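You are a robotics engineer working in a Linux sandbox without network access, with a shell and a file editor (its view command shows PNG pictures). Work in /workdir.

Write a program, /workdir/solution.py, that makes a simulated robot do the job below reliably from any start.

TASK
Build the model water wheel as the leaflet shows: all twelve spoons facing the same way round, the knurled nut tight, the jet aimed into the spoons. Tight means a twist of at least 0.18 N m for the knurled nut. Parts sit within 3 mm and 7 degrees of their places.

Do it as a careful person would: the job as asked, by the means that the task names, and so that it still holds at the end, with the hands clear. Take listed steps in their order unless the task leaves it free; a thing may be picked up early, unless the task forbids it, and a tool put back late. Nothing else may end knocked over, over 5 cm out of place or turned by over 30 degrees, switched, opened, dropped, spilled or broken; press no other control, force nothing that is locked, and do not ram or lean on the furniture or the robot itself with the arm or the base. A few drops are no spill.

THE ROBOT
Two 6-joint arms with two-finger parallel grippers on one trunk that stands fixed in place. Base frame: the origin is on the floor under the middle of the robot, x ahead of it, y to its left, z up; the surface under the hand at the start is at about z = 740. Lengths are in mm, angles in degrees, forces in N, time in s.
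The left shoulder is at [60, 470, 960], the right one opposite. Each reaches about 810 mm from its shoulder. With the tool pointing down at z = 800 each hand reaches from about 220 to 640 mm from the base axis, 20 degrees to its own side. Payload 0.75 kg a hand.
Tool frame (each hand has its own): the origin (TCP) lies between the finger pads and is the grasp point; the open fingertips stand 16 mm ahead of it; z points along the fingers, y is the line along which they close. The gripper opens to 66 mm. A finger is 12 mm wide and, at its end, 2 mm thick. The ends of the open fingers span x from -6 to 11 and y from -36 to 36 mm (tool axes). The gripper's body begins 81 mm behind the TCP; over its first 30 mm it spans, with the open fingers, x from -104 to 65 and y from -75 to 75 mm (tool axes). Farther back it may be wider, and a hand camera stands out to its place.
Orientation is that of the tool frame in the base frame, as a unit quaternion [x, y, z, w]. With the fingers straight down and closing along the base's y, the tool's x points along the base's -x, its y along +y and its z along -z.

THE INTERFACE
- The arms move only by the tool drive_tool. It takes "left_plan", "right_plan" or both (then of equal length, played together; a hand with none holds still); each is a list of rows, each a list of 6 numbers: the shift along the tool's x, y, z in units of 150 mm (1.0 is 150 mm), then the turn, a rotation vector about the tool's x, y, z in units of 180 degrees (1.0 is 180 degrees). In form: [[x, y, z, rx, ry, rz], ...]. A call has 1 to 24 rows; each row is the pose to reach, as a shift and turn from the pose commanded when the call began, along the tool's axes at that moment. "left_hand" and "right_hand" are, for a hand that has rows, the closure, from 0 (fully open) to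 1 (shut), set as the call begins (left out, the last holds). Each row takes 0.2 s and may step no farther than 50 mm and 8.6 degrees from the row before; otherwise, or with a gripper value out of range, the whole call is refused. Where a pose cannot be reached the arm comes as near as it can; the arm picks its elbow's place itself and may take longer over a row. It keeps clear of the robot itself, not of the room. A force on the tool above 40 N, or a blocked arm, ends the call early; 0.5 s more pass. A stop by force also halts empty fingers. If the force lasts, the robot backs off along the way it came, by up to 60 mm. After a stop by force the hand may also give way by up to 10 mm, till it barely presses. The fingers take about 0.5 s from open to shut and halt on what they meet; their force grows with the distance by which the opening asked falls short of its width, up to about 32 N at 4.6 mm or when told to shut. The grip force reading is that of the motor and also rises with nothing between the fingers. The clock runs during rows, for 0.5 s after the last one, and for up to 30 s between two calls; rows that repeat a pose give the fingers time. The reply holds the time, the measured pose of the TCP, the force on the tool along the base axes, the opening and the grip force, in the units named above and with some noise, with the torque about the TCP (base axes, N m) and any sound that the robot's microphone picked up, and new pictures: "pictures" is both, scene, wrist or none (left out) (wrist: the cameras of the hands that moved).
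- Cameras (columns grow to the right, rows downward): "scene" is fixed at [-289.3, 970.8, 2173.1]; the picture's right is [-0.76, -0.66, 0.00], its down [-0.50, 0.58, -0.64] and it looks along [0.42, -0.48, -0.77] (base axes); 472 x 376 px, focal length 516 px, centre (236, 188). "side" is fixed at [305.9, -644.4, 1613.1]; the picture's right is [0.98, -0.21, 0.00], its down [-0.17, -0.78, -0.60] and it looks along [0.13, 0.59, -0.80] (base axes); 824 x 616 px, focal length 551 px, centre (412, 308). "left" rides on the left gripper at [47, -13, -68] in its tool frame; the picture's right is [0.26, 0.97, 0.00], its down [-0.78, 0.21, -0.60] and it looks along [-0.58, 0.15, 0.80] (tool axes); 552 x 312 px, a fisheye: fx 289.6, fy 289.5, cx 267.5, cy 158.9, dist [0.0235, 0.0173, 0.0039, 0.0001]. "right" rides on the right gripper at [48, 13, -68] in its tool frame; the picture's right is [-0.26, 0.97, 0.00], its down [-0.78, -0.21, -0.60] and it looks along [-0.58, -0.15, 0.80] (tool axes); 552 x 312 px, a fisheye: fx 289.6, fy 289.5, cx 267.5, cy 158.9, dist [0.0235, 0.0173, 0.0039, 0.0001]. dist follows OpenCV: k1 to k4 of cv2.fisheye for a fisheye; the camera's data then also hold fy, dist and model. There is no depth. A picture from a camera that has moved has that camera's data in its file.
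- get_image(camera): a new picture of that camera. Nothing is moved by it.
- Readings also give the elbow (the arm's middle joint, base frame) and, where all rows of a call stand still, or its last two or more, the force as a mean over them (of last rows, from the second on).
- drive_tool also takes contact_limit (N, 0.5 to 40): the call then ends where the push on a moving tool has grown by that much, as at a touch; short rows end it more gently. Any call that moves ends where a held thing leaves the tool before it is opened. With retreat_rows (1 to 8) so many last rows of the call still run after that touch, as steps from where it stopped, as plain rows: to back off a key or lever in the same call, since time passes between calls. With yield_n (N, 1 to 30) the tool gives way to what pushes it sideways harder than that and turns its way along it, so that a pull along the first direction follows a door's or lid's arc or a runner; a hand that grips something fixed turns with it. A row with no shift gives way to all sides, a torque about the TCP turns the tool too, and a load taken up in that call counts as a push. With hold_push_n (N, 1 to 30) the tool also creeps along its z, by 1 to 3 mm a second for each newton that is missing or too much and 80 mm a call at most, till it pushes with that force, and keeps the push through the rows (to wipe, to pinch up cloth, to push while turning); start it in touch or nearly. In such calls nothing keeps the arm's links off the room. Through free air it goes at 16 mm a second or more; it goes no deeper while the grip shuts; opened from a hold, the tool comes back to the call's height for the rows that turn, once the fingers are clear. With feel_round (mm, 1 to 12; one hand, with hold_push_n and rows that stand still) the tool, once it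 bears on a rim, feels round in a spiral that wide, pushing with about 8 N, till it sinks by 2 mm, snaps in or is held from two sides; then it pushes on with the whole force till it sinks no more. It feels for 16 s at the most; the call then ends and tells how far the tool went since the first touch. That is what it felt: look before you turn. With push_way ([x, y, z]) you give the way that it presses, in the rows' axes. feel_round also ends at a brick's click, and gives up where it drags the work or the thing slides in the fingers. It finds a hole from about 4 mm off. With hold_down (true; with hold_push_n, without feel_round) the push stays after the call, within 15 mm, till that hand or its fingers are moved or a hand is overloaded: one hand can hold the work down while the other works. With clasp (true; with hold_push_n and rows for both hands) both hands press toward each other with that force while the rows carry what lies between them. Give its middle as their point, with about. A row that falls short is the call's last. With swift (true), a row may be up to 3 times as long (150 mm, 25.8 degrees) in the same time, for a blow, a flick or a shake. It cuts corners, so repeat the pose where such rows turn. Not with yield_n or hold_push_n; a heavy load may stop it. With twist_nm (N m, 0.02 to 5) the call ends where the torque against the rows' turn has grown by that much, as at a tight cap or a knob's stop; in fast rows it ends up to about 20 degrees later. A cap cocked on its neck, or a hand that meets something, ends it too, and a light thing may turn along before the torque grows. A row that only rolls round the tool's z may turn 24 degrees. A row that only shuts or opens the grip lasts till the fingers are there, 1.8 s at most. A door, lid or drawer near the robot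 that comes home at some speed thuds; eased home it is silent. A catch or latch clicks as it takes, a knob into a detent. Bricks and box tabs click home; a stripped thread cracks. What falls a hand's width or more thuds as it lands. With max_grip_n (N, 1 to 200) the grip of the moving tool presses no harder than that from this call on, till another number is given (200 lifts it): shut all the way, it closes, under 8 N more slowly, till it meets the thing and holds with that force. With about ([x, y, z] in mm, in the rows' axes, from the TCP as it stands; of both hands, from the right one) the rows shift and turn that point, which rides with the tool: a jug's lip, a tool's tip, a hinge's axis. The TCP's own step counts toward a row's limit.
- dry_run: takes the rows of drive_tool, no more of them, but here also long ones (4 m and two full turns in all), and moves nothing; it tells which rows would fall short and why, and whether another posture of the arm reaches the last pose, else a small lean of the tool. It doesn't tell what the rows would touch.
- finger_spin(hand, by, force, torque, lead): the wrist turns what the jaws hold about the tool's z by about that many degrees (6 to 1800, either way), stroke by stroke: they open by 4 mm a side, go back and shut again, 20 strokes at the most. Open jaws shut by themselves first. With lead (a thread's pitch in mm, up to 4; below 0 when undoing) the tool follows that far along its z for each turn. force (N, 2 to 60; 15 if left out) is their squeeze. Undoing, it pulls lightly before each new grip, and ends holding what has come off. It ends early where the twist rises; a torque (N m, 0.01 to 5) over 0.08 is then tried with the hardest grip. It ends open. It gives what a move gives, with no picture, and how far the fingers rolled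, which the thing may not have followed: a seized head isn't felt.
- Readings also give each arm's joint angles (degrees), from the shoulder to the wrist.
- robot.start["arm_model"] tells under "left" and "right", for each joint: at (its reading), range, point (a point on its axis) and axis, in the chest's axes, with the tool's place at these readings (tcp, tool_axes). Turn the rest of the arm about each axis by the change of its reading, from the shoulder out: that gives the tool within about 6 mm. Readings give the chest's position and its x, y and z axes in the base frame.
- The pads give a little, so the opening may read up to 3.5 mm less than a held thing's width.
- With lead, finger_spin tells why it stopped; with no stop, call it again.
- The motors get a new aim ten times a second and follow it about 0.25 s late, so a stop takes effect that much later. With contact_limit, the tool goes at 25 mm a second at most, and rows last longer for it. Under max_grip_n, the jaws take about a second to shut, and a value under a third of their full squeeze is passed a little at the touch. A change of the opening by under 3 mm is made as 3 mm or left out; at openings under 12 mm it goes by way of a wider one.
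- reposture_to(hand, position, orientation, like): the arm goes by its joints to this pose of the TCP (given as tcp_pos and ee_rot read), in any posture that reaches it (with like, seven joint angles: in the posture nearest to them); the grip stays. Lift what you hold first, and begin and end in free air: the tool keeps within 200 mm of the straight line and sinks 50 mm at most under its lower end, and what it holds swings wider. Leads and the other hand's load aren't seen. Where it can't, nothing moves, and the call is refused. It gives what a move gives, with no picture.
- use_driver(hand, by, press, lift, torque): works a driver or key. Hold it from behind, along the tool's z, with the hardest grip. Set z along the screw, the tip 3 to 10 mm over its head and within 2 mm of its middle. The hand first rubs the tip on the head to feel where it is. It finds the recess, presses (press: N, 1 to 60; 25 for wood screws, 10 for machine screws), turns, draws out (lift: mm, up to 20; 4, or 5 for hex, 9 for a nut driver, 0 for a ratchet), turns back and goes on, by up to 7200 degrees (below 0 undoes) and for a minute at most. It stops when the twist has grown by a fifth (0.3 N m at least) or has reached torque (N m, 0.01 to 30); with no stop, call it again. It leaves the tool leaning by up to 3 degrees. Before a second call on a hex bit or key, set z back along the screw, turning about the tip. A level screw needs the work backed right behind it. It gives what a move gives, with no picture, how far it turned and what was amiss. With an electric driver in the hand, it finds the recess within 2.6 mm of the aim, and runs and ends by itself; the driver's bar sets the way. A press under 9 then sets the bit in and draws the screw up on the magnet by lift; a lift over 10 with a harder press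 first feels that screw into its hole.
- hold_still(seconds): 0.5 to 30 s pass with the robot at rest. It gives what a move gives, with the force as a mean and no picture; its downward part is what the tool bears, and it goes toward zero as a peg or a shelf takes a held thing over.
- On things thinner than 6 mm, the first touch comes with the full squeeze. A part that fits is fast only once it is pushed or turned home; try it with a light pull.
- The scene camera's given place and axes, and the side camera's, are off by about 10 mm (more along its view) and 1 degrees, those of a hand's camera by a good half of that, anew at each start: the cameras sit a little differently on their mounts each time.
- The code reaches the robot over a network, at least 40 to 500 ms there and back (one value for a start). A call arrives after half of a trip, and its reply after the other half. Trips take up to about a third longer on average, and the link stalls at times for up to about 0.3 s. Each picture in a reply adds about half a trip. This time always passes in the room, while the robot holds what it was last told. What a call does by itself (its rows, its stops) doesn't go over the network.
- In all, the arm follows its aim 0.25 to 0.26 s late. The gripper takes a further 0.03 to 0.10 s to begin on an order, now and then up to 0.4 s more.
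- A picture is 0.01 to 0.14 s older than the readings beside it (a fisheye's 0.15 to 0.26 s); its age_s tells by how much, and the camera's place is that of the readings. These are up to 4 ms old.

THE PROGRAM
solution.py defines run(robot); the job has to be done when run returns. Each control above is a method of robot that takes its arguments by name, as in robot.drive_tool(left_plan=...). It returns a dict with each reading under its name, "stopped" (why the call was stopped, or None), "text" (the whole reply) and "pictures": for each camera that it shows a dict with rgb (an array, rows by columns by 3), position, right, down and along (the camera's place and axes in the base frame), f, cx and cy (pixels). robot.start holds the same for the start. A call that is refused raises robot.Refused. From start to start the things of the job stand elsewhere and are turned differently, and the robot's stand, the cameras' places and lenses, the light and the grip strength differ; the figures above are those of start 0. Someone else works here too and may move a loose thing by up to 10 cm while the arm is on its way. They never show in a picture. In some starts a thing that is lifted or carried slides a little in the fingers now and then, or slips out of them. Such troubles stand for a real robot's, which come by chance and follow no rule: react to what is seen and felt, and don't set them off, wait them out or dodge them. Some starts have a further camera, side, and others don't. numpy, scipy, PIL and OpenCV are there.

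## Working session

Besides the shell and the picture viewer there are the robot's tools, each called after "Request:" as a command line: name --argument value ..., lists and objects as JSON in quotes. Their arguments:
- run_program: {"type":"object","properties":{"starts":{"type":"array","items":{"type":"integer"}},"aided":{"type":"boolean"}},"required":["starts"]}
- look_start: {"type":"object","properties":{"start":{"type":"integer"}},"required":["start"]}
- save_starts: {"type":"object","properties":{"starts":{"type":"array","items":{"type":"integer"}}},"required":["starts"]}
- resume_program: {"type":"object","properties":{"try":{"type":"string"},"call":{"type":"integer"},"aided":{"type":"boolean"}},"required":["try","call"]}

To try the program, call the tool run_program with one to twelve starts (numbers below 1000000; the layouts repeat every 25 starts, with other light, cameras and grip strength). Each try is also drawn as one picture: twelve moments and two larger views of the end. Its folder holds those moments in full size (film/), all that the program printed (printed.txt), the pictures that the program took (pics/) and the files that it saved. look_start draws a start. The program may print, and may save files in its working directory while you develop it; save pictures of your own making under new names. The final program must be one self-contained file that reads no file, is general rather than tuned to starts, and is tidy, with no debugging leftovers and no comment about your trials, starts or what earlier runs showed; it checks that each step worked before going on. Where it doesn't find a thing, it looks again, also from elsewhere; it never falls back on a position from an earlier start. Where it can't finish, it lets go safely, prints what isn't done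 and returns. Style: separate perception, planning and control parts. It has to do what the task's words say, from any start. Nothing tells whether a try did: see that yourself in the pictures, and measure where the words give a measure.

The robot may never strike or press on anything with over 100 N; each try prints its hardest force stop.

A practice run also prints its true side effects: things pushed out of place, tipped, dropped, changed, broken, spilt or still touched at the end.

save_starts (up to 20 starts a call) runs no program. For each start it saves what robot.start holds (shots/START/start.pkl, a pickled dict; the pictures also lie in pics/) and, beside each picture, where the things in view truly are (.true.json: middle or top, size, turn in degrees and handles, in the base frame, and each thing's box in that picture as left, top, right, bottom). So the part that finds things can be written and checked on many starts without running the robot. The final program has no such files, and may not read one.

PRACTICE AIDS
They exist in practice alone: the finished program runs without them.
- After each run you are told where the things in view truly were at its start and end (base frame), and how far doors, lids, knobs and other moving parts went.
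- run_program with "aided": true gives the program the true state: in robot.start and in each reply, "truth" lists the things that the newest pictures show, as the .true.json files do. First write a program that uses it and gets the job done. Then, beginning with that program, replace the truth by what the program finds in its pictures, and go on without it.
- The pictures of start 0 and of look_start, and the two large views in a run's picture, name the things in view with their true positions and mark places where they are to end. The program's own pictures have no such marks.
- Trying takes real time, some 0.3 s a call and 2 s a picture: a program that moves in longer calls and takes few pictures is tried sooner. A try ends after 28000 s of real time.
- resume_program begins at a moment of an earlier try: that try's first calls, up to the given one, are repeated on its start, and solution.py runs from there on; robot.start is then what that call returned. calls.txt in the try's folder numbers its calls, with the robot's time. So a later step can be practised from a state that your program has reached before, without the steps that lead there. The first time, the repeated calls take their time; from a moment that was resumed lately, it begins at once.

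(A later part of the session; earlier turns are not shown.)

```bash
cd /workdir; cat src/60_space.py src/62_grips.py src/64_plan.py
```

```text
# ----------------------------------------------------------------------------------------------------------------
# Planning: free space and routes
# ----------------------------------------------------------------------------------------------------------------

TRAVEL = np.array([9.0, 9.0, 7.0, 3.5, 4.0, 1.6])
ROUTE_ROOM = 12.0


def hand_points(gap):
    return np.r_[finger_points(gap), PALM.points]


def hand_things(tool, gap):
    return [Thing(PALM, tool)] + [Thing(FINGER, tool @ pose) for pose in finger_poses(gap)]


def travel(a, b):
    """About how far (mm) the hand goes between two sets of joint angles."""
    return np.linalg.norm((b - a) * TRAVEL, axis=-1)


def plan_route(scene, arm, goal, things):
    """Joint angles, from one to the next of which the arm can go straight, ending at the goal; None if there are none."""
    points, start = arm.points(), arm.joints

    def room(path):
        return scene.room(apply_each([arm.calibration.tool(joints) for joints in path], points), things).min(1)

    ends = np.minimum(room([start, goal]) - 1.5, ROUTE_ROOM)

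    def free(a, b):
        path = np.linspace(a, b, int(travel(a, b) / 14) + 2)
        needed = np.minimum(ends[0] + 0.1 * travel(start, path), ends[1] + 0.1 * travel(goal, path))
        return all((room(path[k::4]) >= np.minimum(needed[k::4], ROUTE_ROOM)).all() for k in range(min(4, len(path))))

    def escapes(joints):
        pose, back = arm.calibration.tool(joints), unit((SHOULDERS[arm.side] - arm.calibration.tool(joints)[:3, 3]) * [1, 1, 0])
        poses = [shift(UP * up + back * inward) @ pose for up, inward in ((50, 0), (50, 50), (110, 30), (110, 110), (0, 90))]
        poses += [shift(UP * 60) @ pose @ shift(0, 0, -60), pose @ shift(0, 0, -70)]
        return [joints] + [via for via in arm.calibration.rough_joints(poses) if joint_room(via) > 0 and free(joints, via)]

    if free(start, goal):
        return [goal]
    firsts, lasts = escapes(start), escapes(goal)
    pairs = sorted(itertools.product(firsts, lasts), key=lambda p: travel(start, p[0]) + travel(*p) + travel(p[1], goal))
    for first, last in pairs[1:]:
        if free(first, last):
            return [first, last, goal]
    for swing, reach in itertools.product((0, -20, 20), ((-5, 95), (-30, 115), (10, 65))):
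        for first, last in pairs[::3]:
            middle = (first + last) / 2
            middle[:3] = middle[0] + swing * INWARD[arm.side], *reach
            if free(first, middle) and free(middle, last):
                return [first, middle, last, goal]
    return None


def sight_line(calibration):
    """The direction (in the tool's frame) of the middle of what the camera sees beside the fingers."""
    return unit([-0.38, -0.1 * calibration.eye[1, 3] / 13, 0.92])


def viewpoint(calibration, point, height, lean, roll, veer=0.0):
    """The tool's pose from which its camera, so high above a point, looks at it."""
    turn = pointing(bearing_of(calibration.side, point) + veer, lean, roll)
    sight = turn[:3, :3] @ sight_line(calibration)
    return shift(point + sight * height / min(sight[2], -0.4)) @ turn @ shift(-calibration.eye[:3, 3])


def viewpoints(scene, arm, point, height, count, things):
    """Free poses, one after the other, from which the camera sees a point from different sides."""
    calibration = arm.calibration
    poses = np.array([viewpoint(calibration, point, height, lean, roll, veer) for lean, roll, veer in itertools.product(
        (-15, 0, 15, 30, 45), (-165, -120, -80, -40, 0, 40, 80, 120, 165), (-40, 0, 40))])
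    joints = calibration.rough_joints(poses)
    sights = unit((poses @ calibration.eye)[:, :3, 3] - point)
    costs = np.where((joint_room(joints) > 5) & (sights[:, 2] > 0.65), 3 * (1 - sights[:, 2]), np.inf)
    found, before = [], arm.joints
    while len(found) < count and np.isfinite(costs).any():
        best = np.argmin(costs + np.nan_to_num(travel(before, joints)) / 500)
        costs[best] = np.inf
        if scene.room(apply(poses[best], arm.points()), things).min() > ROUTE_ROOM:
            found.append(poses[best])
            before = joints[best]
            costs += 2 * np.exp(-np.square(sights - sights[best]).sum(1) / 0.25)
    return found


def survey_poses(calibration):
    """Poses from which the camera sees its half of the table twice over, with the wrist turned every way."""
    side = calibration.side
    stops = [(-14, 300, -12, 0), (-10, 470, 0, 0), (0, 620, 15, 10), (25, 630, 10, -20), (48, 660, 18, 0), (30, 470, -10, 15),
             (40, 320, -15, -10), (57, 500, 10, 85), (42, 480, 20, 95), (26, 400, 0, 90), (10, 420, 10, 80),
             (-8, 290, 12, 160), (-2, 450, 30, 165), (14, 570, 35, 165), (30, 400, 25, 165), (48, 580, 35, 160),
             (38, 560, 15, -100), (6, 440, 10, -90)]
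    return [viewpoint(calibration, apply(shift(SHOULDERS[side] * [1, 1, 0]) @ rz(INWARD[side] * bearing), [reach, 0, TABLE]),
                      250, lean, INWARD[side] * roll) for bearing, reach, lean, roll in stops]
# ----------------------------------------------------------------------------------------------------------------
# Planning: grips and seats
# ----------------------------------------------------------------------------------------------------------------

PINCH = np.array([3.6, 0.0, 15.15])

# pose is that of the tool in the part's frame; gap is how far the fingers open to come and to go.
Grip = namedtuple('Grip', 'pose width gap cost')

# A part goes down into its seat from so high (entry) above one of the poses, which are in the frame of the base.
Seat = namedtuple('Seat', 'base poses entry')


def opening_for(width):
    return float(np.clip(width + 9, 14, FULL_GAP))


def pinches(frame, width, leans, depths, cost=0.0):
    """Grips that close along the frame's y, with the fingertips so deep beyond its origin."""
    return [Grip(frame @ ry(lean) @ rz(roll) @ shift(UP * depth - PINCH), width, opening_for(width),
                 cost + (wrap(lean, 180) / 60) ** 2 + 0.2 * (max(depths) - depth))
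            for lean, roll, depth in itertools.product(leans, (0, 180), depths)]


def round_pinches(height, width, leans, depths, step=20, cost=0.0):
    return [grip for yaw in range(0, 360, step)
            for grip in pinches(shift(0, 0, height) @ rz(yaw) @ rx(180), width, leans, depths, cost)]


# Grips for turning: of the nut in its own frame, and of the hub by its sleeve.
NUT_GRIPS = pinches(rx(180), 44.8, range(0, 41, 10), (1.5,))
SLEEVE_GRIPS = pinches(shift(0, 0, 44) @ rx(180), 23.6, range(0, 41, 10), (3.0,))


def spoon_grips():
    grips, leans = [], range(-45, 46, 15)
    for x in (4, 9, 14, 20, 26, 32, 37):
        cost = ((x - 26) / 35) ** 2
        for turn in (90, 270):
            grips += pinches(shift(x, 0, 0) @ rx(turn), STEM_HEIGHT, leans, (2.5, 0.5), cost)
        for turn in (0, 180):
            grips += pinches(shift(x, 0, 0) @ rx(turn), 12 if x == 4 else STEM_WIDTH, leans, (2.5, -2.0), cost)
    return grips


def nozzle_grips():
    all_round = range(0, 360, 20)
    return (pinches(shift(0, 0, 16) @ rx(180), 25, all_round, (5.0,))
            + pinches(shift(0, 0, 6.4) @ rx(90), 44.8, all_round, (3.0,), 0.5)
            + [grip for yaw in (0, 90) for grip in pinches(shift(0, 0, -10) @ rz(yaw), 18.1, range(-100, 101, 20), (2.0,), 0.5)])


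def approach_points(gap):
    """Points of the hand, and of the way of its fingertips as it comes."""
    tips = FINGER_RINGS[0] - UP * np.arange(5, 36, 5)[:, None, None]
    return np.concatenate([hand_points(gap)] + [apply(pose, tips[:, :4].reshape(-1, 3)) for pose in finger_poses(gap)])


@cache
def grips_of(shape):
    """The grips of a shape in which the hand meets it with the fingertips alone."""
    upright, any_way = range(0, 61, 15), range(0, 181, 15)
    grips = {WASHER: lambda: round_pinches(0, 40, any_way, (2.0, 0.0)),
             NUT: lambda: round_pinches(0, 44.8, any_way, (3.0, 0.5)),
             PULLEY: lambda: round_pinches(0, 54, any_way, (5.0,)),
             COVER: lambda: round_pinches(10, 47.6, upright, (2.5, 0.0)),
             HUB: lambda: round_pinches(60, 16.5, upright, (4.0,), 90) + round_pinches(44, 23.6, upright, (3.0,), cost=1.0),
             SPOON: spoon_grips, NOZZLE: nozzle_grips}[shape]()
    return [grip for grip in grips if shape.distances(apply(grip.pose, approach_points(grip.gap))).min() > 2
            and shape.distances(apply(grip.pose, finger_points(grip.width))).min() > -0.7]


@cache
def seat_of(shape):
    def level(height, step, flips=(0, 180)):
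        return np.array([shift(0, 0, height) @ rz(yaw) @ rx(flip) for yaw in range(0, 360, step) for flip in flips])

    slots = [rz(360 / SLOTS * k) @ shift(ROOT_RADIUS, 0, SLOT_FLOOR + STEM_HEIGHT / 2) for k in range(SLOTS)]
    return {WASHER: Seat(STAND, level(BOSS_TOP + WASHER_HEIGHT / 2, 15), AXLE_TOP - BOSS_TOP),
            HUB: Seat(STAND, level(BOSS_TOP + WASHER_HEIGHT, 15, [0]), AXLE_TOP - BOSS_TOP - WASHER_HEIGHT),
            SPOON: Seat(HUB, np.array(slots), DRUM_TOP - SLOT_FLOOR),
            COVER: Seat(HUB, level(DRUM_TOP, 15, [0]), HUB_TOP - DRUM_TOP),
            NUT: Seat(HUB, level(THREAD_START + NUT_HEIGHT / 2, 15), HUB_TOP - THREAD_START),
            PULLEY: Seat(HUB, level(THREAD_TOP + PULLEY_HEIGHT / 2, 90), HUB_TOP - THREAD_TOP),
            NOZZLE: Seat(STAND, np.array([shift(*SOCKET, SOCKET_TOP) @ rz(-90)]), PEG_LENGTH)}[shape]


def root_cost(grip):
    """How far a grip of a spoon is from one that leaves the root free, and in the camera's sight."""
    tip, along = apply(grip.pose, PINCH), grip.pose[:3, 2]
    if not (19 < tip[0] < 41 and tip[2] < 4.5 and along[2] < -0.6):
        return np.inf
    return ((tip[0] - 26) / 7) ** 2 + 0.5 * max(tip[2] + 1, 0) + 10 * max(along[0] + 0.15, 0) + 12 * (grip.pose[0, 0] > 0)
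# ----------------------------------------------------------------------------------------------------------------
# Planning: which hand takes a part how, and passes it on where
# ----------------------------------------------------------------------------------------------------------------

OTHER = {LEFT: RIGHT, RIGHT: LEFT}
STAND_OFF, LIFT, HOVER = 30.0, 30.0, 14.0
PASS_COST, SHORTLIST = 4.0, 24
LEAST_ROOM = 1.8

# Where hands may meet: the cost, x and y from the axle, and the height over the table.
MEETING_PLACES = ((0, -90, 170, 90), (0.3, -90, 170, 130), (0.6, -130, 110, 130), (1, -120, -150, 130), (1.5, -130, 0, 170))
ALL_TURNS = np.array([nudge(np.r_[0, 0, 0, turn])
                      for turn in Rotation.random(1500, np.random.default_rng(0)).as_rotvec(degrees=True)])

# A hand and its grip; meeting is the pose at which it gets the part from the other hand.
Hold = namedtuple('Hold', 'side grip meeting')
Way = namedtuple('Way', 'cost holds')
Stroke = namedtuple('Stroke', 'cost side grip headings')


def backed(tool, times=1):
    return tool @ shift(0, 0, -times * STAND_OFF)


def reach_costs(calibration, *poses):
    """The cost of postures; each of the sets of poses has to be within reach."""
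    joints = [calibration.rough_joints(some) for some in poses]
    room = np.min([joint_room(some) for some in joints], 0)
    elbow, twist = np.nan_to_num(joints[0][..., 2]), np.nan_to_num(joints[0][..., 3])
    costs = 3 * np.exp(-np.maximum(room, 0) / 7) + 2 * np.exp((LEAST_JOINTS[2] - elbow) / 25) + (twist / 90) ** 2
    return np.where(room > 2, costs, np.inf)


def squeeze_costs(room, least=LEAST_ROOM):
    return np.where(room > least, 4 * np.exp((least - np.maximum(room, least)) / 1.5), np.inf)


@cache
def swept_points(width, gap):
    return np.r_[approach_points(gap), finger_points(width)].astype(np.float32)


def grip_points(grips):
    """For each grip, the points (in the part's frame) that the hand takes up as it comes and shuts."""
    return np.array([apply(grip.pose, swept_points(grip.width, grip.gap)) for grip in grips], np.float32)


def shortlist(costs, count=SHORTLIST):
    return [k for k in np.argsort(costs)[:count] if np.isfinite(costs[k])]


def cheapest(ways):
    return sorted(ways, key=lambda way: way.cost)


def pair_costs(grip, others):
    """How hard it is for two hands to have a part at once, the one by this grip and the other by each of those."""
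    costs = np.full(len(others), np.inf)
    apart = [k for k, other in enumerate(others) if angle_between(grip.pose[:3, 2], other.pose[:3, 2]) > 55]
    if apart:
        hand = hand_things(grip.pose, grip.gap) + hand_things(grip.pose, grip.width)[1:]
        costs[apart] = squeeze_costs(distances_to(hand, grip_points([others[k] for k in apart])).min(1), 2.0)
    return costs


def joined(heads, tails):
    """For each way of one hold, the best of the tails to which it can pass the part."""
    found = []
    for side in OTHER:
        own = [way for way in heads if way.holds[0].side == side]
        fitting = [way for way in tails if way.holds[0].side != side][:SHORTLIST]
        if own and fitting:
            costs = np.array([tail.cost + pair_costs(tail.holds[0].grip, [way.holds[0].grip for way in own]) for tail in fitting])
            found += [Way(way.cost + PASS_COST + costs[best, k], way.holds + fitting[best].holds)
                      for k, (way, best) in enumerate(zip(own, costs.argmin(0))) if np.isfinite(costs[best, k])]
    return cheapest(found)


class Planner:
    """Finds the ways by which parts get from where they are into their seats."""

    def __init__(self, scene, calibrations):
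        self.scene, self.calibrations = scene, calibrations

    def room_costs(self, poses, grips, things, least=LEAST_ROOM):
        """For the hand with each grip on the part at each pose. It may come close to what is under it."""
        if not len(grips):
            return np.zeros(0)
        return squeeze_costs(self.scene.room(apply_each(poses, grip_points(grips)) + 1.3 * UP, things).min(1), least)

    def pick_costs(self, side, part, grips, least=LEAST_ROOM):
        tools = part.pose @ np.array([grip.pose for grip in grips])
        costs = reach_costs(self.calibrations[side], tools, backed(tools), shift(0, 0, LIFT) @ tools)
        costs += [grip.cost for grip in grips] + 2 * (1 + tools[:, 2, 2])
        costs[tools[:, 2, 2] > -0.4] = np.inf
        some = np.flatnonzero(np.isfinite(costs))
        costs[some] += self.room_costs(part.pose, [grips[k] for k in some], self.scene.without(part), least)
        return costs

    def picks(self, part, sides=tuple(OTHER)):
        """The ways of one hold by which a part can be taken from where it lies; with less room only if need be."""
        grips = grips_of(part.shape)
        for extra, least in ((0, LEAST_ROOM), (10, 0.3)):
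            ways = [Way(cost + extra, (Hold(side, grip, None),)) for side in sides
                    for grip, cost in zip(grips, self.pick_costs(side, part, grips, least)) if np.isfinite(cost)]
            if ways:
                return cheapest(ways)
        return []

    def in_turn(self, parts):
        """Those of some loose parts that can be taken, the easiest first, and those last on which another lies."""
        costs = []
        for part in parts:
            above = apply(part.pose, part.shape.outline) + np.multiply.outer([4, 9, 16, 25], UP)[:, None]
            covered = distances_to([other for other in parts if other is not part], above).min() < 0.5
            costs.append(min([way.cost for way in self.picks(part)], default=np.inf) + 20 * covered)
        return [parts[k] for k in shortlist(costs)]

    def goal_costs(self, side, shape, grips, goals):
        """For each goal and grip, the cost of the arm's postures while it seats the part."""
        tools = goals[:, None] @ np.array([grip.pose for grip in grips])
        hovering = shift(0, 0, seat_of(shape).entry + HOVER) @ tools
        costs = reach_costs(self.calibrations[side], tools, hovering, backed(tools))
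        costs[tools[..., 2, 2] > -0.45] = np.inf
        if shape is SPOON:
            costs += [root_cost(grip) for grip in grips]
        return costs + np.maximum(0, 12 - self.scene.off_leaflet(apply_each(tools, PALM.outline[::6])).min(-1))

    def seated(self, ways, shape, goals, things, least=LEAST_ROOM):
        """Those of some ways of one hold that can end in the seat, with that added to their costs."""
        found = []
        for side in OTHER:
            own = [way for way in ways if way.holds[0].side == side]
            if own:
                costs = self.goal_costs(side, shape, [way.holds[0].grip for way in own], goals)
                best, costs = costs.argmin(0), costs.min(0)
                some = np.flatnonzero(np.isfinite(costs))
                costs[some] += self.room_costs(goals[best[some]], [own[k].holds[0].grip for k in some], things, least)
                found += [Way(way.cost + cost, way.holds) for way, cost in zip(own, costs) if np.isfinite(cost)]
        return cheapest(found)

    def meeting(self, shape, grips, things):
        """The cost of the best pose of a part at which the hands can have it by these grips (by side), and the pose."""
        stand = self.scene.all(STAND)[0]
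        middle = np.mean([apply(grip.pose, PINCH) for grip in grips.values()], 0)
        points = np.concatenate([apply(grip.pose, hand_points(grip.gap)) for grip in grips.values()] + [shape.outline])
        best = (np.inf, None)
        for extra, x, y, height in MEETING_PLACES:
            if extra < best[0] - 1:
                place = shift(max(stand.place[0] + x, 340), stand.place[1] + y, TABLE + height)
                poses = place @ ALL_TURNS @ shift(-middle)
                costs = extra + sum(reach_costs(self.calibrations[side], poses @ grip.pose, poses @ backed(grip.pose, 2))
                                    for side, grip in grips.items())
                some = np.array(shortlist(costs, 16), int)
                for k in some[self.scene.room(apply_each(poses[some], points), things).min(1) > ROUTE_ROOM][:1]:
                    best = min(best, (costs[k], poses[k]), key=lambda item: item[0])
        return best

    def met(self, way, shape, things):
        """The way with a place for each of its passes."""
        cost, holds = way.cost, way.holds[:1]
        for giver, taker in zip(way.holds, way.holds[1:]):
            extra, pose = self.meeting(shape, {giver.side: giver.grip, taker.side: taker.grip}, things)
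            cost, holds = cost + 0.5 * extra, holds + (taker._replace(meeting=pose),)
        return Way(cost, holds)

    def way(self, shape, firsts, goals, things, least=LEAST_ROOM):
        """The best way from one of the first holds to one of the goals, with up to two passes; or None."""
        found, tails = self.seated(firsts, shape, goals, things, least)[:1], None
        spare = [Way(grip.cost, (Hold(side, grip, None),)) for side in OTHER for grip in grips_of(shape)]
        for passes in (1, 2):
            if not firsts or found and found[0].cost < firsts[0].cost + passes * (PASS_COST + 2):
                break
            tails = self.seated(spare, shape, goals, things) if tails is None else joined(spare, tails)
            met = (self.met(way, shape, things) for way in joined(firsts, tails)[:SHORTLIST])
            found = cheapest(found + list(itertools.islice((way for way in met if np.isfinite(way.cost)), 3)))
        return found[0] if found else None

    def way_from_table(self, part, goals, sides=tuple(OTHER)):
        """The way for a loose part. Seated parts of its shape are left out, so that their places can be goals."""
        things = self.scene.without(part, *self.scene.seated(part.shape))
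        return self.way(part.shape, self.picks(part, sides), goals, things)

    def way_from_hand(self, side, shape, grip, goals):
        return self.way(shape, [Way(0.0, (Hold(side, grip, None),))], goals, self.scene.things, least=-1.0)

    def stroke(self, side, grips, frame, things, most):
        """The grip, and the headings from first to last, of a long clockwise turn of a frame about its z; or None."""
        step, calibration = 5, self.calibrations[side]
        headings = np.arange(720, 0, -step)
        turns = frame @ np.array([rz(angle) for angle in headings[:360 // step]])
        found = []
        for grip in grips:
            joints = calibration.rough_joints(turns @ grip.pose)
            costs = reach_costs(calibration, turns @ grip.pose, turns @ backed(grip.pose))
            free = (joint_room(joints) > 6) & (abs(joints - np.roll(joints, 1, 0)).max(1) < 3 * step)
            free[free] = self.scene.room(apply_each(turns[free] @ grip.pose, hand_points(grip.gap)), things).min(1) > 9
            costs[~free] = np.inf
            for count in range(7, most // step + 2, 6):
                means = np.lib.stride_tricks.sliding_window_view(np.tile(costs, 2), count).mean(1)[:len(turns)]
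                first = means.argmin()
                found.append(Stroke(means[first] + grip.cost - count * step / 30, side, grip, headings[first:first + count]))
        return min((stroke for stroke in found if np.isfinite(stroke.cost)), key=lambda stroke: stroke.cost, default=None)

    def wheel_turn(self, hold, slots, free):
        """By how many slots the wheel should be turned (anticlockwise), for a hold to get at its free slots."""
        costs = self.goal_costs(hold.side, SPOON, [hold.grip], slots)[:, 0]
        handy = costs < costs.min() + 1.2
        if handy[free].any():
            return 0
        return max(range(-SLOTS // 2, SLOTS // 2), key=lambda count: (handy & np.roll(free, count)).sum() - abs(count) / 9)

    def steadying(self, side):
        """The spoon of the wheel, and the grip on it, by which a hand best keeps the wheel from turning; or None."""
        grips = pinches(shift(32, 0, 0) @ rx(180), STEM_WIDTH, (-45, -55), (1.0,))
        found = []
        for spoon in self.scene.seated(SPOON):
            tools = spoon.pose @ np.array([grip.pose for grip in grips])
            costs = (reach_costs(self.calibrations[side], tools, backed(tools))
                     + self.room_costs(spoon.pose, grips, self.scene.without(spoon))
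                     + np.linalg.norm(spoon.centre - SHOULDERS[side]) / 30)
            found += [(cost, spoon, grip) for cost, grip in zip(costs, grips) if np.isfinite(cost)]
        return min(found, key=lambda item: item[0])[1:] if found else None

    def tightenings(self, nut):
        """For each hand that can turn the nut while the other holds the wheel: its stroke, the spoon and its grip."""
        found = []
        for side in OTHER:
            steadying = self.steadying(OTHER[side])
            if steadying:
                spoon, grip = steadying
                stroke = self.stroke(side, NUT_GRIPS, shift(nut.place), hand_things(spoon.pose @ grip.pose, grip.gap), 120)
                found += [(stroke, spoon, grip)] if stroke else []
        return sorted(found, key=lambda item: item[0].cost)

    def resting_pose(self, side, load, points):
        """A pose of the tool at which its load lies low on a free, flat spot; or None. The points are those of both."""
        disc = np.concatenate([np.c_[circle(share * (load.shape.radius + 20)), np.zeros(24)] for share in (0, 0.4, 0.7, 1)])
        spots = np.mgrid[250:620:20, -560:560:20, TABLE:TABLE + MAT + 1:MAT].reshape(3, -1).T
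        room = self.scene.room(spots[:, None] + disc + 6 * UP, self.scene.things)
        spots = spots[(abs(room - 6) < 2).all(1)]
        turns = ALL_TURNS[ALL_TURNS[:, 2, 2] < -0.4] @ shift(-load.centre)
        lows = apply_each(turns, points)[..., 2].min(1)
        handy = SHOULDERS[side] + [380, 100 * INWARD[side], 0]
        for spot in sorted(spots, key=lambda point: np.linalg.norm((point - handy)[:2]))[:40]:
            poses = np.array([shift(spot - low * UP) for low in lows]) @ turns
            for k in shortlist(reach_costs(self.calibrations[side], poses, backed(poses)) - lows / 2, 8):
                if self.scene.room(apply(poses[k], points) + 4 * UP, self.scene.things).min() > 2:
                    return poses[k]
        return None
```

```bash
cd /workdir; cat src/70_arm.py src/75_crew.py
```

```text
# ----------------------------------------------------------------------------------------------------------------
# Control
# ----------------------------------------------------------------------------------------------------------------

ROW_UNITS = np.array([150.0, 150.0, 150.0, 180.0, 180.0, 180.0])
MOST_ROWS = 24


class Arm:
    """Leads one arm, with allowance for the sag and the friction of its joints.

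    mate is the other arm. load is what the hand holds, in the tool's frame, and grip is the grip by which it does.
    """

    def __init__(self, robot, side):
        self.robot, self.side = robot, side
        self.read(robot.start)
        picture = robot.start['pictures'][side]
        camera = shift(picture['position'])
        camera[:3, :3] = Rotation.from_matrix(np.c_[picture['right'], picture['down'], picture['along']]).as_matrix()
        self.calibration = Calibration(side, inverse(self.reading) @ camera)
        self.command, self.sure = self.reading, False
        self.trims = np.zeros((2, 6))
        self.closure = 0.0
        self.mate = self.load = self.grip = None

    def read(self, reply):
        self.reading = shift(reply[self.side + '_tcp_pos'])
        self.reading[:3, :3] = Rotation.from_quat(reply[self.side + '_ee_rot']).as_matrix()
        self.joints = solve_joints(self.side, self.reading)
        self.gap = reply[self.side + '_finger_gap']
        self.force = np.array(reply[self.side + '_contact_force'])
        self.torque = np.array(reply[self.side + '_ft_torque'])

    def ask(self, control, **arguments):
        try:
            reply = control(**arguments)
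        except self.robot.Refused as refusal:
            raise Trouble(f'the robot refused a move of the {self.side} arm: {refusal}') from refusal
        self.read(reply)
        self.mate.read(reply)
        return reply

    @property
    def pose(self):
        return self.calibration.tool(self.joints)

    def twist_about(self, point):
        """The torque (N m) on the hand about the upright axis through a point."""
        return (self.torque + cross(self.pose[:3, 3] - point, self.force) / 1000)[2]

    def points(self):
        """Points of the hand and of what it holds, in the tool's frame."""
        points = hand_points(self.gap)
        return points if self.load is None else np.r_[points, apply(self.load.pose, self.load.shape.outline)]

    def held(self):
        return [] if self.load is None else [Thing(self.load.shape, self.pose @ self.load.pose)]

    def things(self):
        """The arm and what it holds, as things to keep clear of."""
        frames = self.calibration.frames(self.joints)
        return hand_things(frames[-1], self.gap) + [Thing(ARM_LINK, frames[3] @ shift(0, 0, -FOREARM))] + self.held()

    def band(self, joints):
        return np.array(sag_and_friction(self.side, joints, 0.0 if self.load is None else self.load.shape.mass)) + self.trims

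    def rebase(self):
        """Commands the pose at which the arm stands, so that the command is known. Only in free air."""
        joints = self.joints - self.band(self.joints)[0]
        pose, sign = tool_pose(self.side, joints), INWARD[self.side]
        like = np.insert(joints * [sign, 1, 1, sign, 1, sign], 2, 0.0)
        self.ask(self.robot.reposture_to, hand=self.side, position=pose[:3, 3].tolist(), like=like.tolist(),
                 orientation=Rotation.from_matrix(pose[:3, :3]).as_quat().tolist())
        self.command, self.sure = pose, True

    def play(self, poses, **options):
        """Commands poses, one to a row, with more rows between those that are too far apart."""
        rows, before = [], self.command
        for pose in poses:
            step = step_between(before, pose)
            rows += poses_between(before, pose, int(max(np.linalg.norm(step[:3]) / 47, np.linalg.norm(step[3:]) / 8.3)) + 1)
            before = pose
        *firsts, last = np.array_split(rows, -(-len(rows) // MOST_ROWS))
        for part in firsts:
            self.call(part)
        return self.call(last, **options)

    def call(self, rows, **options):
        plan = [(step_between(self.command, row) / ROW_UNITS).tolist() for row in rows]
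        reply = self.ask(self.robot.drive_tool, **{self.side + '_plan': plan, self.side + '_hand': self.closure}, **options)
        self.command = rows[-1]
        if reply['stopped']:
            self.command, self.sure = self.reading, False
            raise Trouble(f'the {self.side} arm was stopped: {reply["stopped"]}')
        return reply

    def follow(self, aims, free=True, picture=False):
        """Leads the joints through aims, one to a row, and lets them come to rest. It learns from free moves."""
        commands, before, push = [], self.joints, np.zeros(6)
        for aim in aims:
            push = np.clip(push + (aim - before) / 0.02, -1, 1)
            sag, friction = self.band(aim)
            commands.append(aim - sag + push * friction)
            before = aim
        commands += [commands[-1]] * 2 + [aims[-1] - sag]
        reply = self.play([tool_pose(self.side, joints) for joints in commands], pictures='wrist' if picture else 'none')
        if free:
            miss = np.clip(self.joints - aims[-1], -0.3, 0.3) * (abs(push) == 1)
            self.trims += 0.12 * np.array([miss, -miss * push])
        return self.view_of(reply) if picture else None

    def go_by(self, route, picture=False):
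        """Goes through free air, straight in the joints from one end of a leg to the next."""
        aims, before = [], self.joints
        for joints in route:
            length = travel(before, joints)
            if length > 1 or joints is route[-1]:
                turn = np.linalg.norm(step_between(tool_pose(self.side, before), tool_pose(self.side, joints))[3:])
                count = int(max(length / 34, turn / 7, abs(joints - before).max() / 7.5)) + 2
                shares = np.interp(np.arange(1, count + 1), [0, 1, count - 1, count], [0, 0.5, count - 1.5, count - 1]) / (count - 1)
                aims += list(before + np.outer(shares, joints - before))
                before = joints
        return self.follow(aims, picture=picture)

    def go_along(self, poses, free=True, picture=False):
        """Leads the tool through poses, one to a row."""
        aims = np.array([self.calibration.joints(pose) for pose in poses])
        if joint_room(aims).min() < -2:
            raise Trouble(f'the {self.side} arm cannot reach that')
        return self.follow([self.joints + 0.02 * np.clip((aims[0] - self.joints) / 0.02, -1, 1), *aims], free, picture)

    def go_straight(self, pose, pace=8.0, free=True, picture=False):
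        """Goes to a pose in a straight line, by so many mm a row."""
        step = step_between(self.pose, pose)
        count = int(max(np.linalg.norm(step[:3]), 3 * np.linalg.norm(step[3:])) / pace) + 1
        return self.go_along(poses_between(self.pose, pose, count), free, picture)

    def set_gap(self, gap, **options):
        self.closure = float(np.clip(1 - gap / FULL_GAP, 0, 1))
        self.call([self.command] * 2, **options)

    def view_of(self, reply):
        view = View(reply['pictures'][self.side], self.calibration, self.joints, self.gap)
        view.blinds = self.held() + self.mate.things()
        return view

    def look(self):
        self.ask(self.robot.hold_still, seconds=0.5)
        return self.view_of(self.robot.get_image(camera=self.side))
# ----------------------------------------------------------------------------------------------------------------
# Control: what the two arms do with parts
# ----------------------------------------------------------------------------------------------------------------

EMPTY_GAP = 2.5
GENTLE_SQUEEZE, FULL_SQUEEZE = 10, 200


class Crew:
    """Both arms, and what they know of the scene."""

    def __init__(self, robot):
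        self.arms = {side: Arm(robot, side) for side in OTHER}
        for side, arm in self.arms.items():
            arm.mate = self.arms[OTHER[side]]
        self.scene = Scene()
        self.planner = Planner(self.scene, {side: arm.calibration for side, arm in self.arms.items()})

    def obstacles(self, arm):
        return self.scene.things + arm.mate.things()

    def move(self, arm, pose, picture=False):
        """Goes to a pose through free air."""
        if not arm.sure:
            arm.rebase()
        goal = arm.calibration.joints(pose)
        route = plan_route(self.scene, arm, goal, self.obstacles(arm)) if joint_room(goal) > -1 else None
        if route is None:
            raise Trouble(f'the {arm.side} arm finds no free way')
        return arm.go_by(route, picture)

    def park(self, arm):
        pose = shift(330, -450 * INWARD[arm.side], 980) @ pointing(0, 0, 0)
        if np.linalg.norm((arm.pose - pose)[:3, 3]) > 30:
            self.move(arm, pose)

    def survey(self, arm):
        self.park(arm.mate)
        return [self.move(arm, pose, picture=True) for pose in survey_poses(arm.calibration)]

    def inspect(self, arm, point, count, height=150):
        """Views of a point from different sides."""
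        if arm.load is None and arm.gap < FULL_GAP - 3:
            arm.set_gap(FULL_GAP)
        poses = viewpoints(self.scene, arm, point, height, count, self.obstacles(arm))
        if not poses:
            raise Trouble(f'the {arm.side} arm finds no place to look from')
        return [self.move(arm, pose, picture=True) for pose in poses]

    def check_base(self, base, views, laden=False):
        """Moves the stand or the hub to where the views have it."""
        found = refit_base(views, base, self.scene, laden)
        if min(found.merit, merit(views[-1:], found, self.scene.without(base), 2) + 0.1) < least_merit(base.shape):
            raise Astray(base, f'the {base.shape.name} is not where it was')
        self.scene.move(base, found.pose)

    def check_part(self, part, views):
        """Moves a loose part to where the views have it."""
        found = refit_loose(views, part, self.scene)
        if min(found.merit, merit(views[-1:], found, self.scene.without(part), 2) + 0.2) < FAIR_MERIT:
            raise Astray(part, f'the {part.shape.name} is not where it was')
        part.pose = found.pose

    def check_load(self, arm, view):
        """Sees how a part lies in the hand. Returns whether that is still as its grip has it."""
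        shape = arm.load.shape
        if arm.gap < EMPTY_GAP:
            raise Trouble(f'the {shape.name} is not in the hand')
        found = refit_held(view, shape, arm.grip, self.obstacles(arm))
        arm.load.merit = found.merit
        if found.merit < POOR_MERIT:
            raise Trouble(f'the {shape.name} cannot be made out in the hand')
        arm.load.pose = inverse(view.tool) @ found.pose
        distance, angle = deviation(shape, arm.load.pose, inverse(arm.grip.pose))
        if distance < 3 and angle < 7:
            return True
        width = arm.grip.width if abs(arm.gap - arm.grip.width) < 5 else round(arm.gap)
        arm.grip = Grip(inverse(arm.load.pose), width, opening_for(width), 0.0)
        return False

    def reach(self, arm, goal):
        """Brings the open fingers from their stand-off to a pose."""
        arm.go_straight(backed(goal, 0.3))
        arm.go_straight(goal, pace=3)
        for _ in range(2):
            if np.linalg.norm(step_between(arm.pose, goal)[:3]) > 0.9:
                arm.go_straight(goal, free=False)
        if np.linalg.norm(step_between(arm.pose, goal)[:3]) > 4:
            raise Trouble(f'something is in the way of the {arm.side} hand')

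    def shut(self, arm, grip, squeeze=FULL_SQUEEZE):
        arm.set_gap(0, max_grip_n=squeeze)
        if arm.gap < max(EMPTY_GAP, grip.width - 10):
            raise Trouble(f'the {arm.side} hand did not get hold')

    def grasp(self, arm, part, grip):
        self.reach(arm, part.pose @ grip.pose)
        self.shut(arm, grip)
        arm.load, arm.grip = Thing(part.shape, inverse(grip.pose)), grip

    def release(self, arm, gap, picture=False):
        arm.set_gap(gap, max_grip_n=FULL_SQUEEZE)
        arm.load = arm.grip = None
        return arm.go_straight(backed(arm.pose), pace=5, picture=picture)

    def withdraw(self, arm):
        """Takes an empty hand back from what it is close to."""
        if arm.load is None and self.scene.room(apply(arm.pose, arm.points()), self.obstacles(arm)).min() < ROUTE_ROOM:
            self.release(arm, opening_for(arm.gap) if arm.closure == 1 else arm.gap)

    def take(self, arm, part, grip, views):
        """Takes up a loose part, of which there are some views."""
        arm.set_gap(grip.gap)
        self.check_part(part, views + [self.move(arm, backed(part.pose @ grip.pose), picture=True)])
        if np.linalg.norm(step_between(arm.pose, backed(part.pose @ grip.pose)) / [1, 1, 1, 2, 2, 2]) > 8:
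            raise Trouble(f'the {part.shape.name} lies otherwise than it seemed')
        self.grasp(arm, part, grip)
        self.scene.things.remove(part)
        self.check_load(arm, arm.go_straight(shift(0, 0, LIFT) @ arm.pose, pace=5, picture=True))

    def pass_over(self, giver, hold):
        """Hands the load to the other arm, and gets out of its way."""
        taker, shape = giver.mate, giver.load.shape
        taker.set_gap(hold.grip.gap)
        if not self.check_load(giver, self.move(giver, hold.meeting @ inverse(giver.load.pose), picture=True)):
            raise Trouble(f'the {shape.name} has slid in the hand')
        part = giver.held()[0]
        view = self.move(taker, backed(part.pose @ hold.grip.pose), picture=True)
        view.blinds = hand_things(giver.pose, giver.gap)
        part = refit([view], part, PASSING_SD, ())
        if part.merit < POOR_MERIT:
            raise Trouble(f'the {taker.side} hand cannot make out the {shape.name}')
        self.grasp(taker, part, hold.grip)
        self.release(giver, giver.grip.gap)
        self.park(giver)
        self.check_load(taker, taker.look())

    def lower(self, arm, goal, entry):
        """Lowers the load from just over its entry to a pose, circling where it catches. Returns if it got there."""
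        def tool(height, x=0.0, y=0.0):
            return shift(x, y, height) @ goal @ inverse(arm.load.pose)

        def above(height):
            return (arm.pose @ arm.load.pose - goal)[2, 3] > height

        arm.go_straight(tool(entry + 2), pace=2)
        for height in np.linspace(entry - 4, -2, int(entry / 9) + 2):
            arm.go_straight(tool(height), pace=2, free=False)
            least = max(height + 2.5, 1.8)
            for radius in (0.8, 1.5, 2.2):
                if above(least):
                    arm.go_along([tool(height, *point) for point in circle(radius, 12)] + [tool(height)], free=False)
            if above(least):
                return False
        return True

    def seat(self, arm, base, place, views):
        """Puts the load down into a place on the base, of which there are some views, and keeps hold of it."""
        shape, entry = arm.load.shape, seat_of(arm.load.shape).entry

        def tool(height):
            return shift(0, 0, height) @ base.pose @ place @ inverse(arm.load.pose)

        for height, go in ((HOVER, partial(self.move, arm)), (5, partial(arm.go_straight, pace=3))):
            views = views + [go(tool(entry + height), picture=True)]
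            if not self.check_load(arm, views[-1]):
                raise Trouble(f'the {shape.name} has slid in the hand')
            self.check_base(base, views)
        try:
            if not self.lower(arm, base.pose @ place, entry):
                raise Trouble(f'the {shape.name} does not go into its place')
        except Trouble:
            rise = (tool(entry + HOVER) - arm.pose)[2, 3]
            arm.go_straight(shift(0, 0, rise) @ arm.pose, pace=4, free=False)
            raise

    def put_down(self, arm):
        """Lays the load on a free spot, and leaves it to the scene."""
        pose = self.planner.resting_pose(arm.side, arm.load, arm.points())
        if pose is None:
            raise Trouble(f'there is no room to put the {arm.load.shape.name} down')
        self.move(arm, shift(0, 0, 40) @ pose)
        for height in range(32, -9, -4):
            arm.go_straight(shift(0, 0, height) @ pose, pace=2, free=False)
            if (arm.pose - pose)[2, 3] > height + 3:
                break
        part = arm.held()[0]
        self.release(arm, arm.grip.gap)
        self.scene.things.append(part)

    def turn_wheel(self, hub, angle):
        """Turns the wheel by its sleeve, anticlockwise by an angle or by as much of it as one stroke allows."""
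        strokes = [self.planner.stroke(side, SLEEVE_GRIPS, hub.pose, self.scene.things[:3], abs(angle)) for side in OTHER]
        if not any(strokes):
            raise Trouble('no hand can turn the wheel')
        stroke = min(filter(None, strokes), key=lambda item: item.cost)
        arm, headings = self.arms[stroke.side], stroke.headings[::-1 if angle > 0 else 1]
        self.park(arm.mate)
        before = hub.pose
        self.check_base(hub, self.inspect(arm, hub.centre, 2), laden=True)
        frame = shift(hub.place) @ shift(-before[:3, 3]) @ before
        tools = [frame @ rz(turn) @ stroke.grip.pose for turn in headings]
        arm.set_gap(stroke.grip.gap)
        self.move(arm, backed(tools[0]))
        self.reach(arm, tools[0])
        self.shut(arm, stroke.grip, GENTLE_SQUEEZE)
        arm.go_along(tools[1:], free=False)
        self.scene.move(hub, hub.pose @ rz(headings[-1] - headings[0]))
        self.release(arm, stroke.grip.gap)
```

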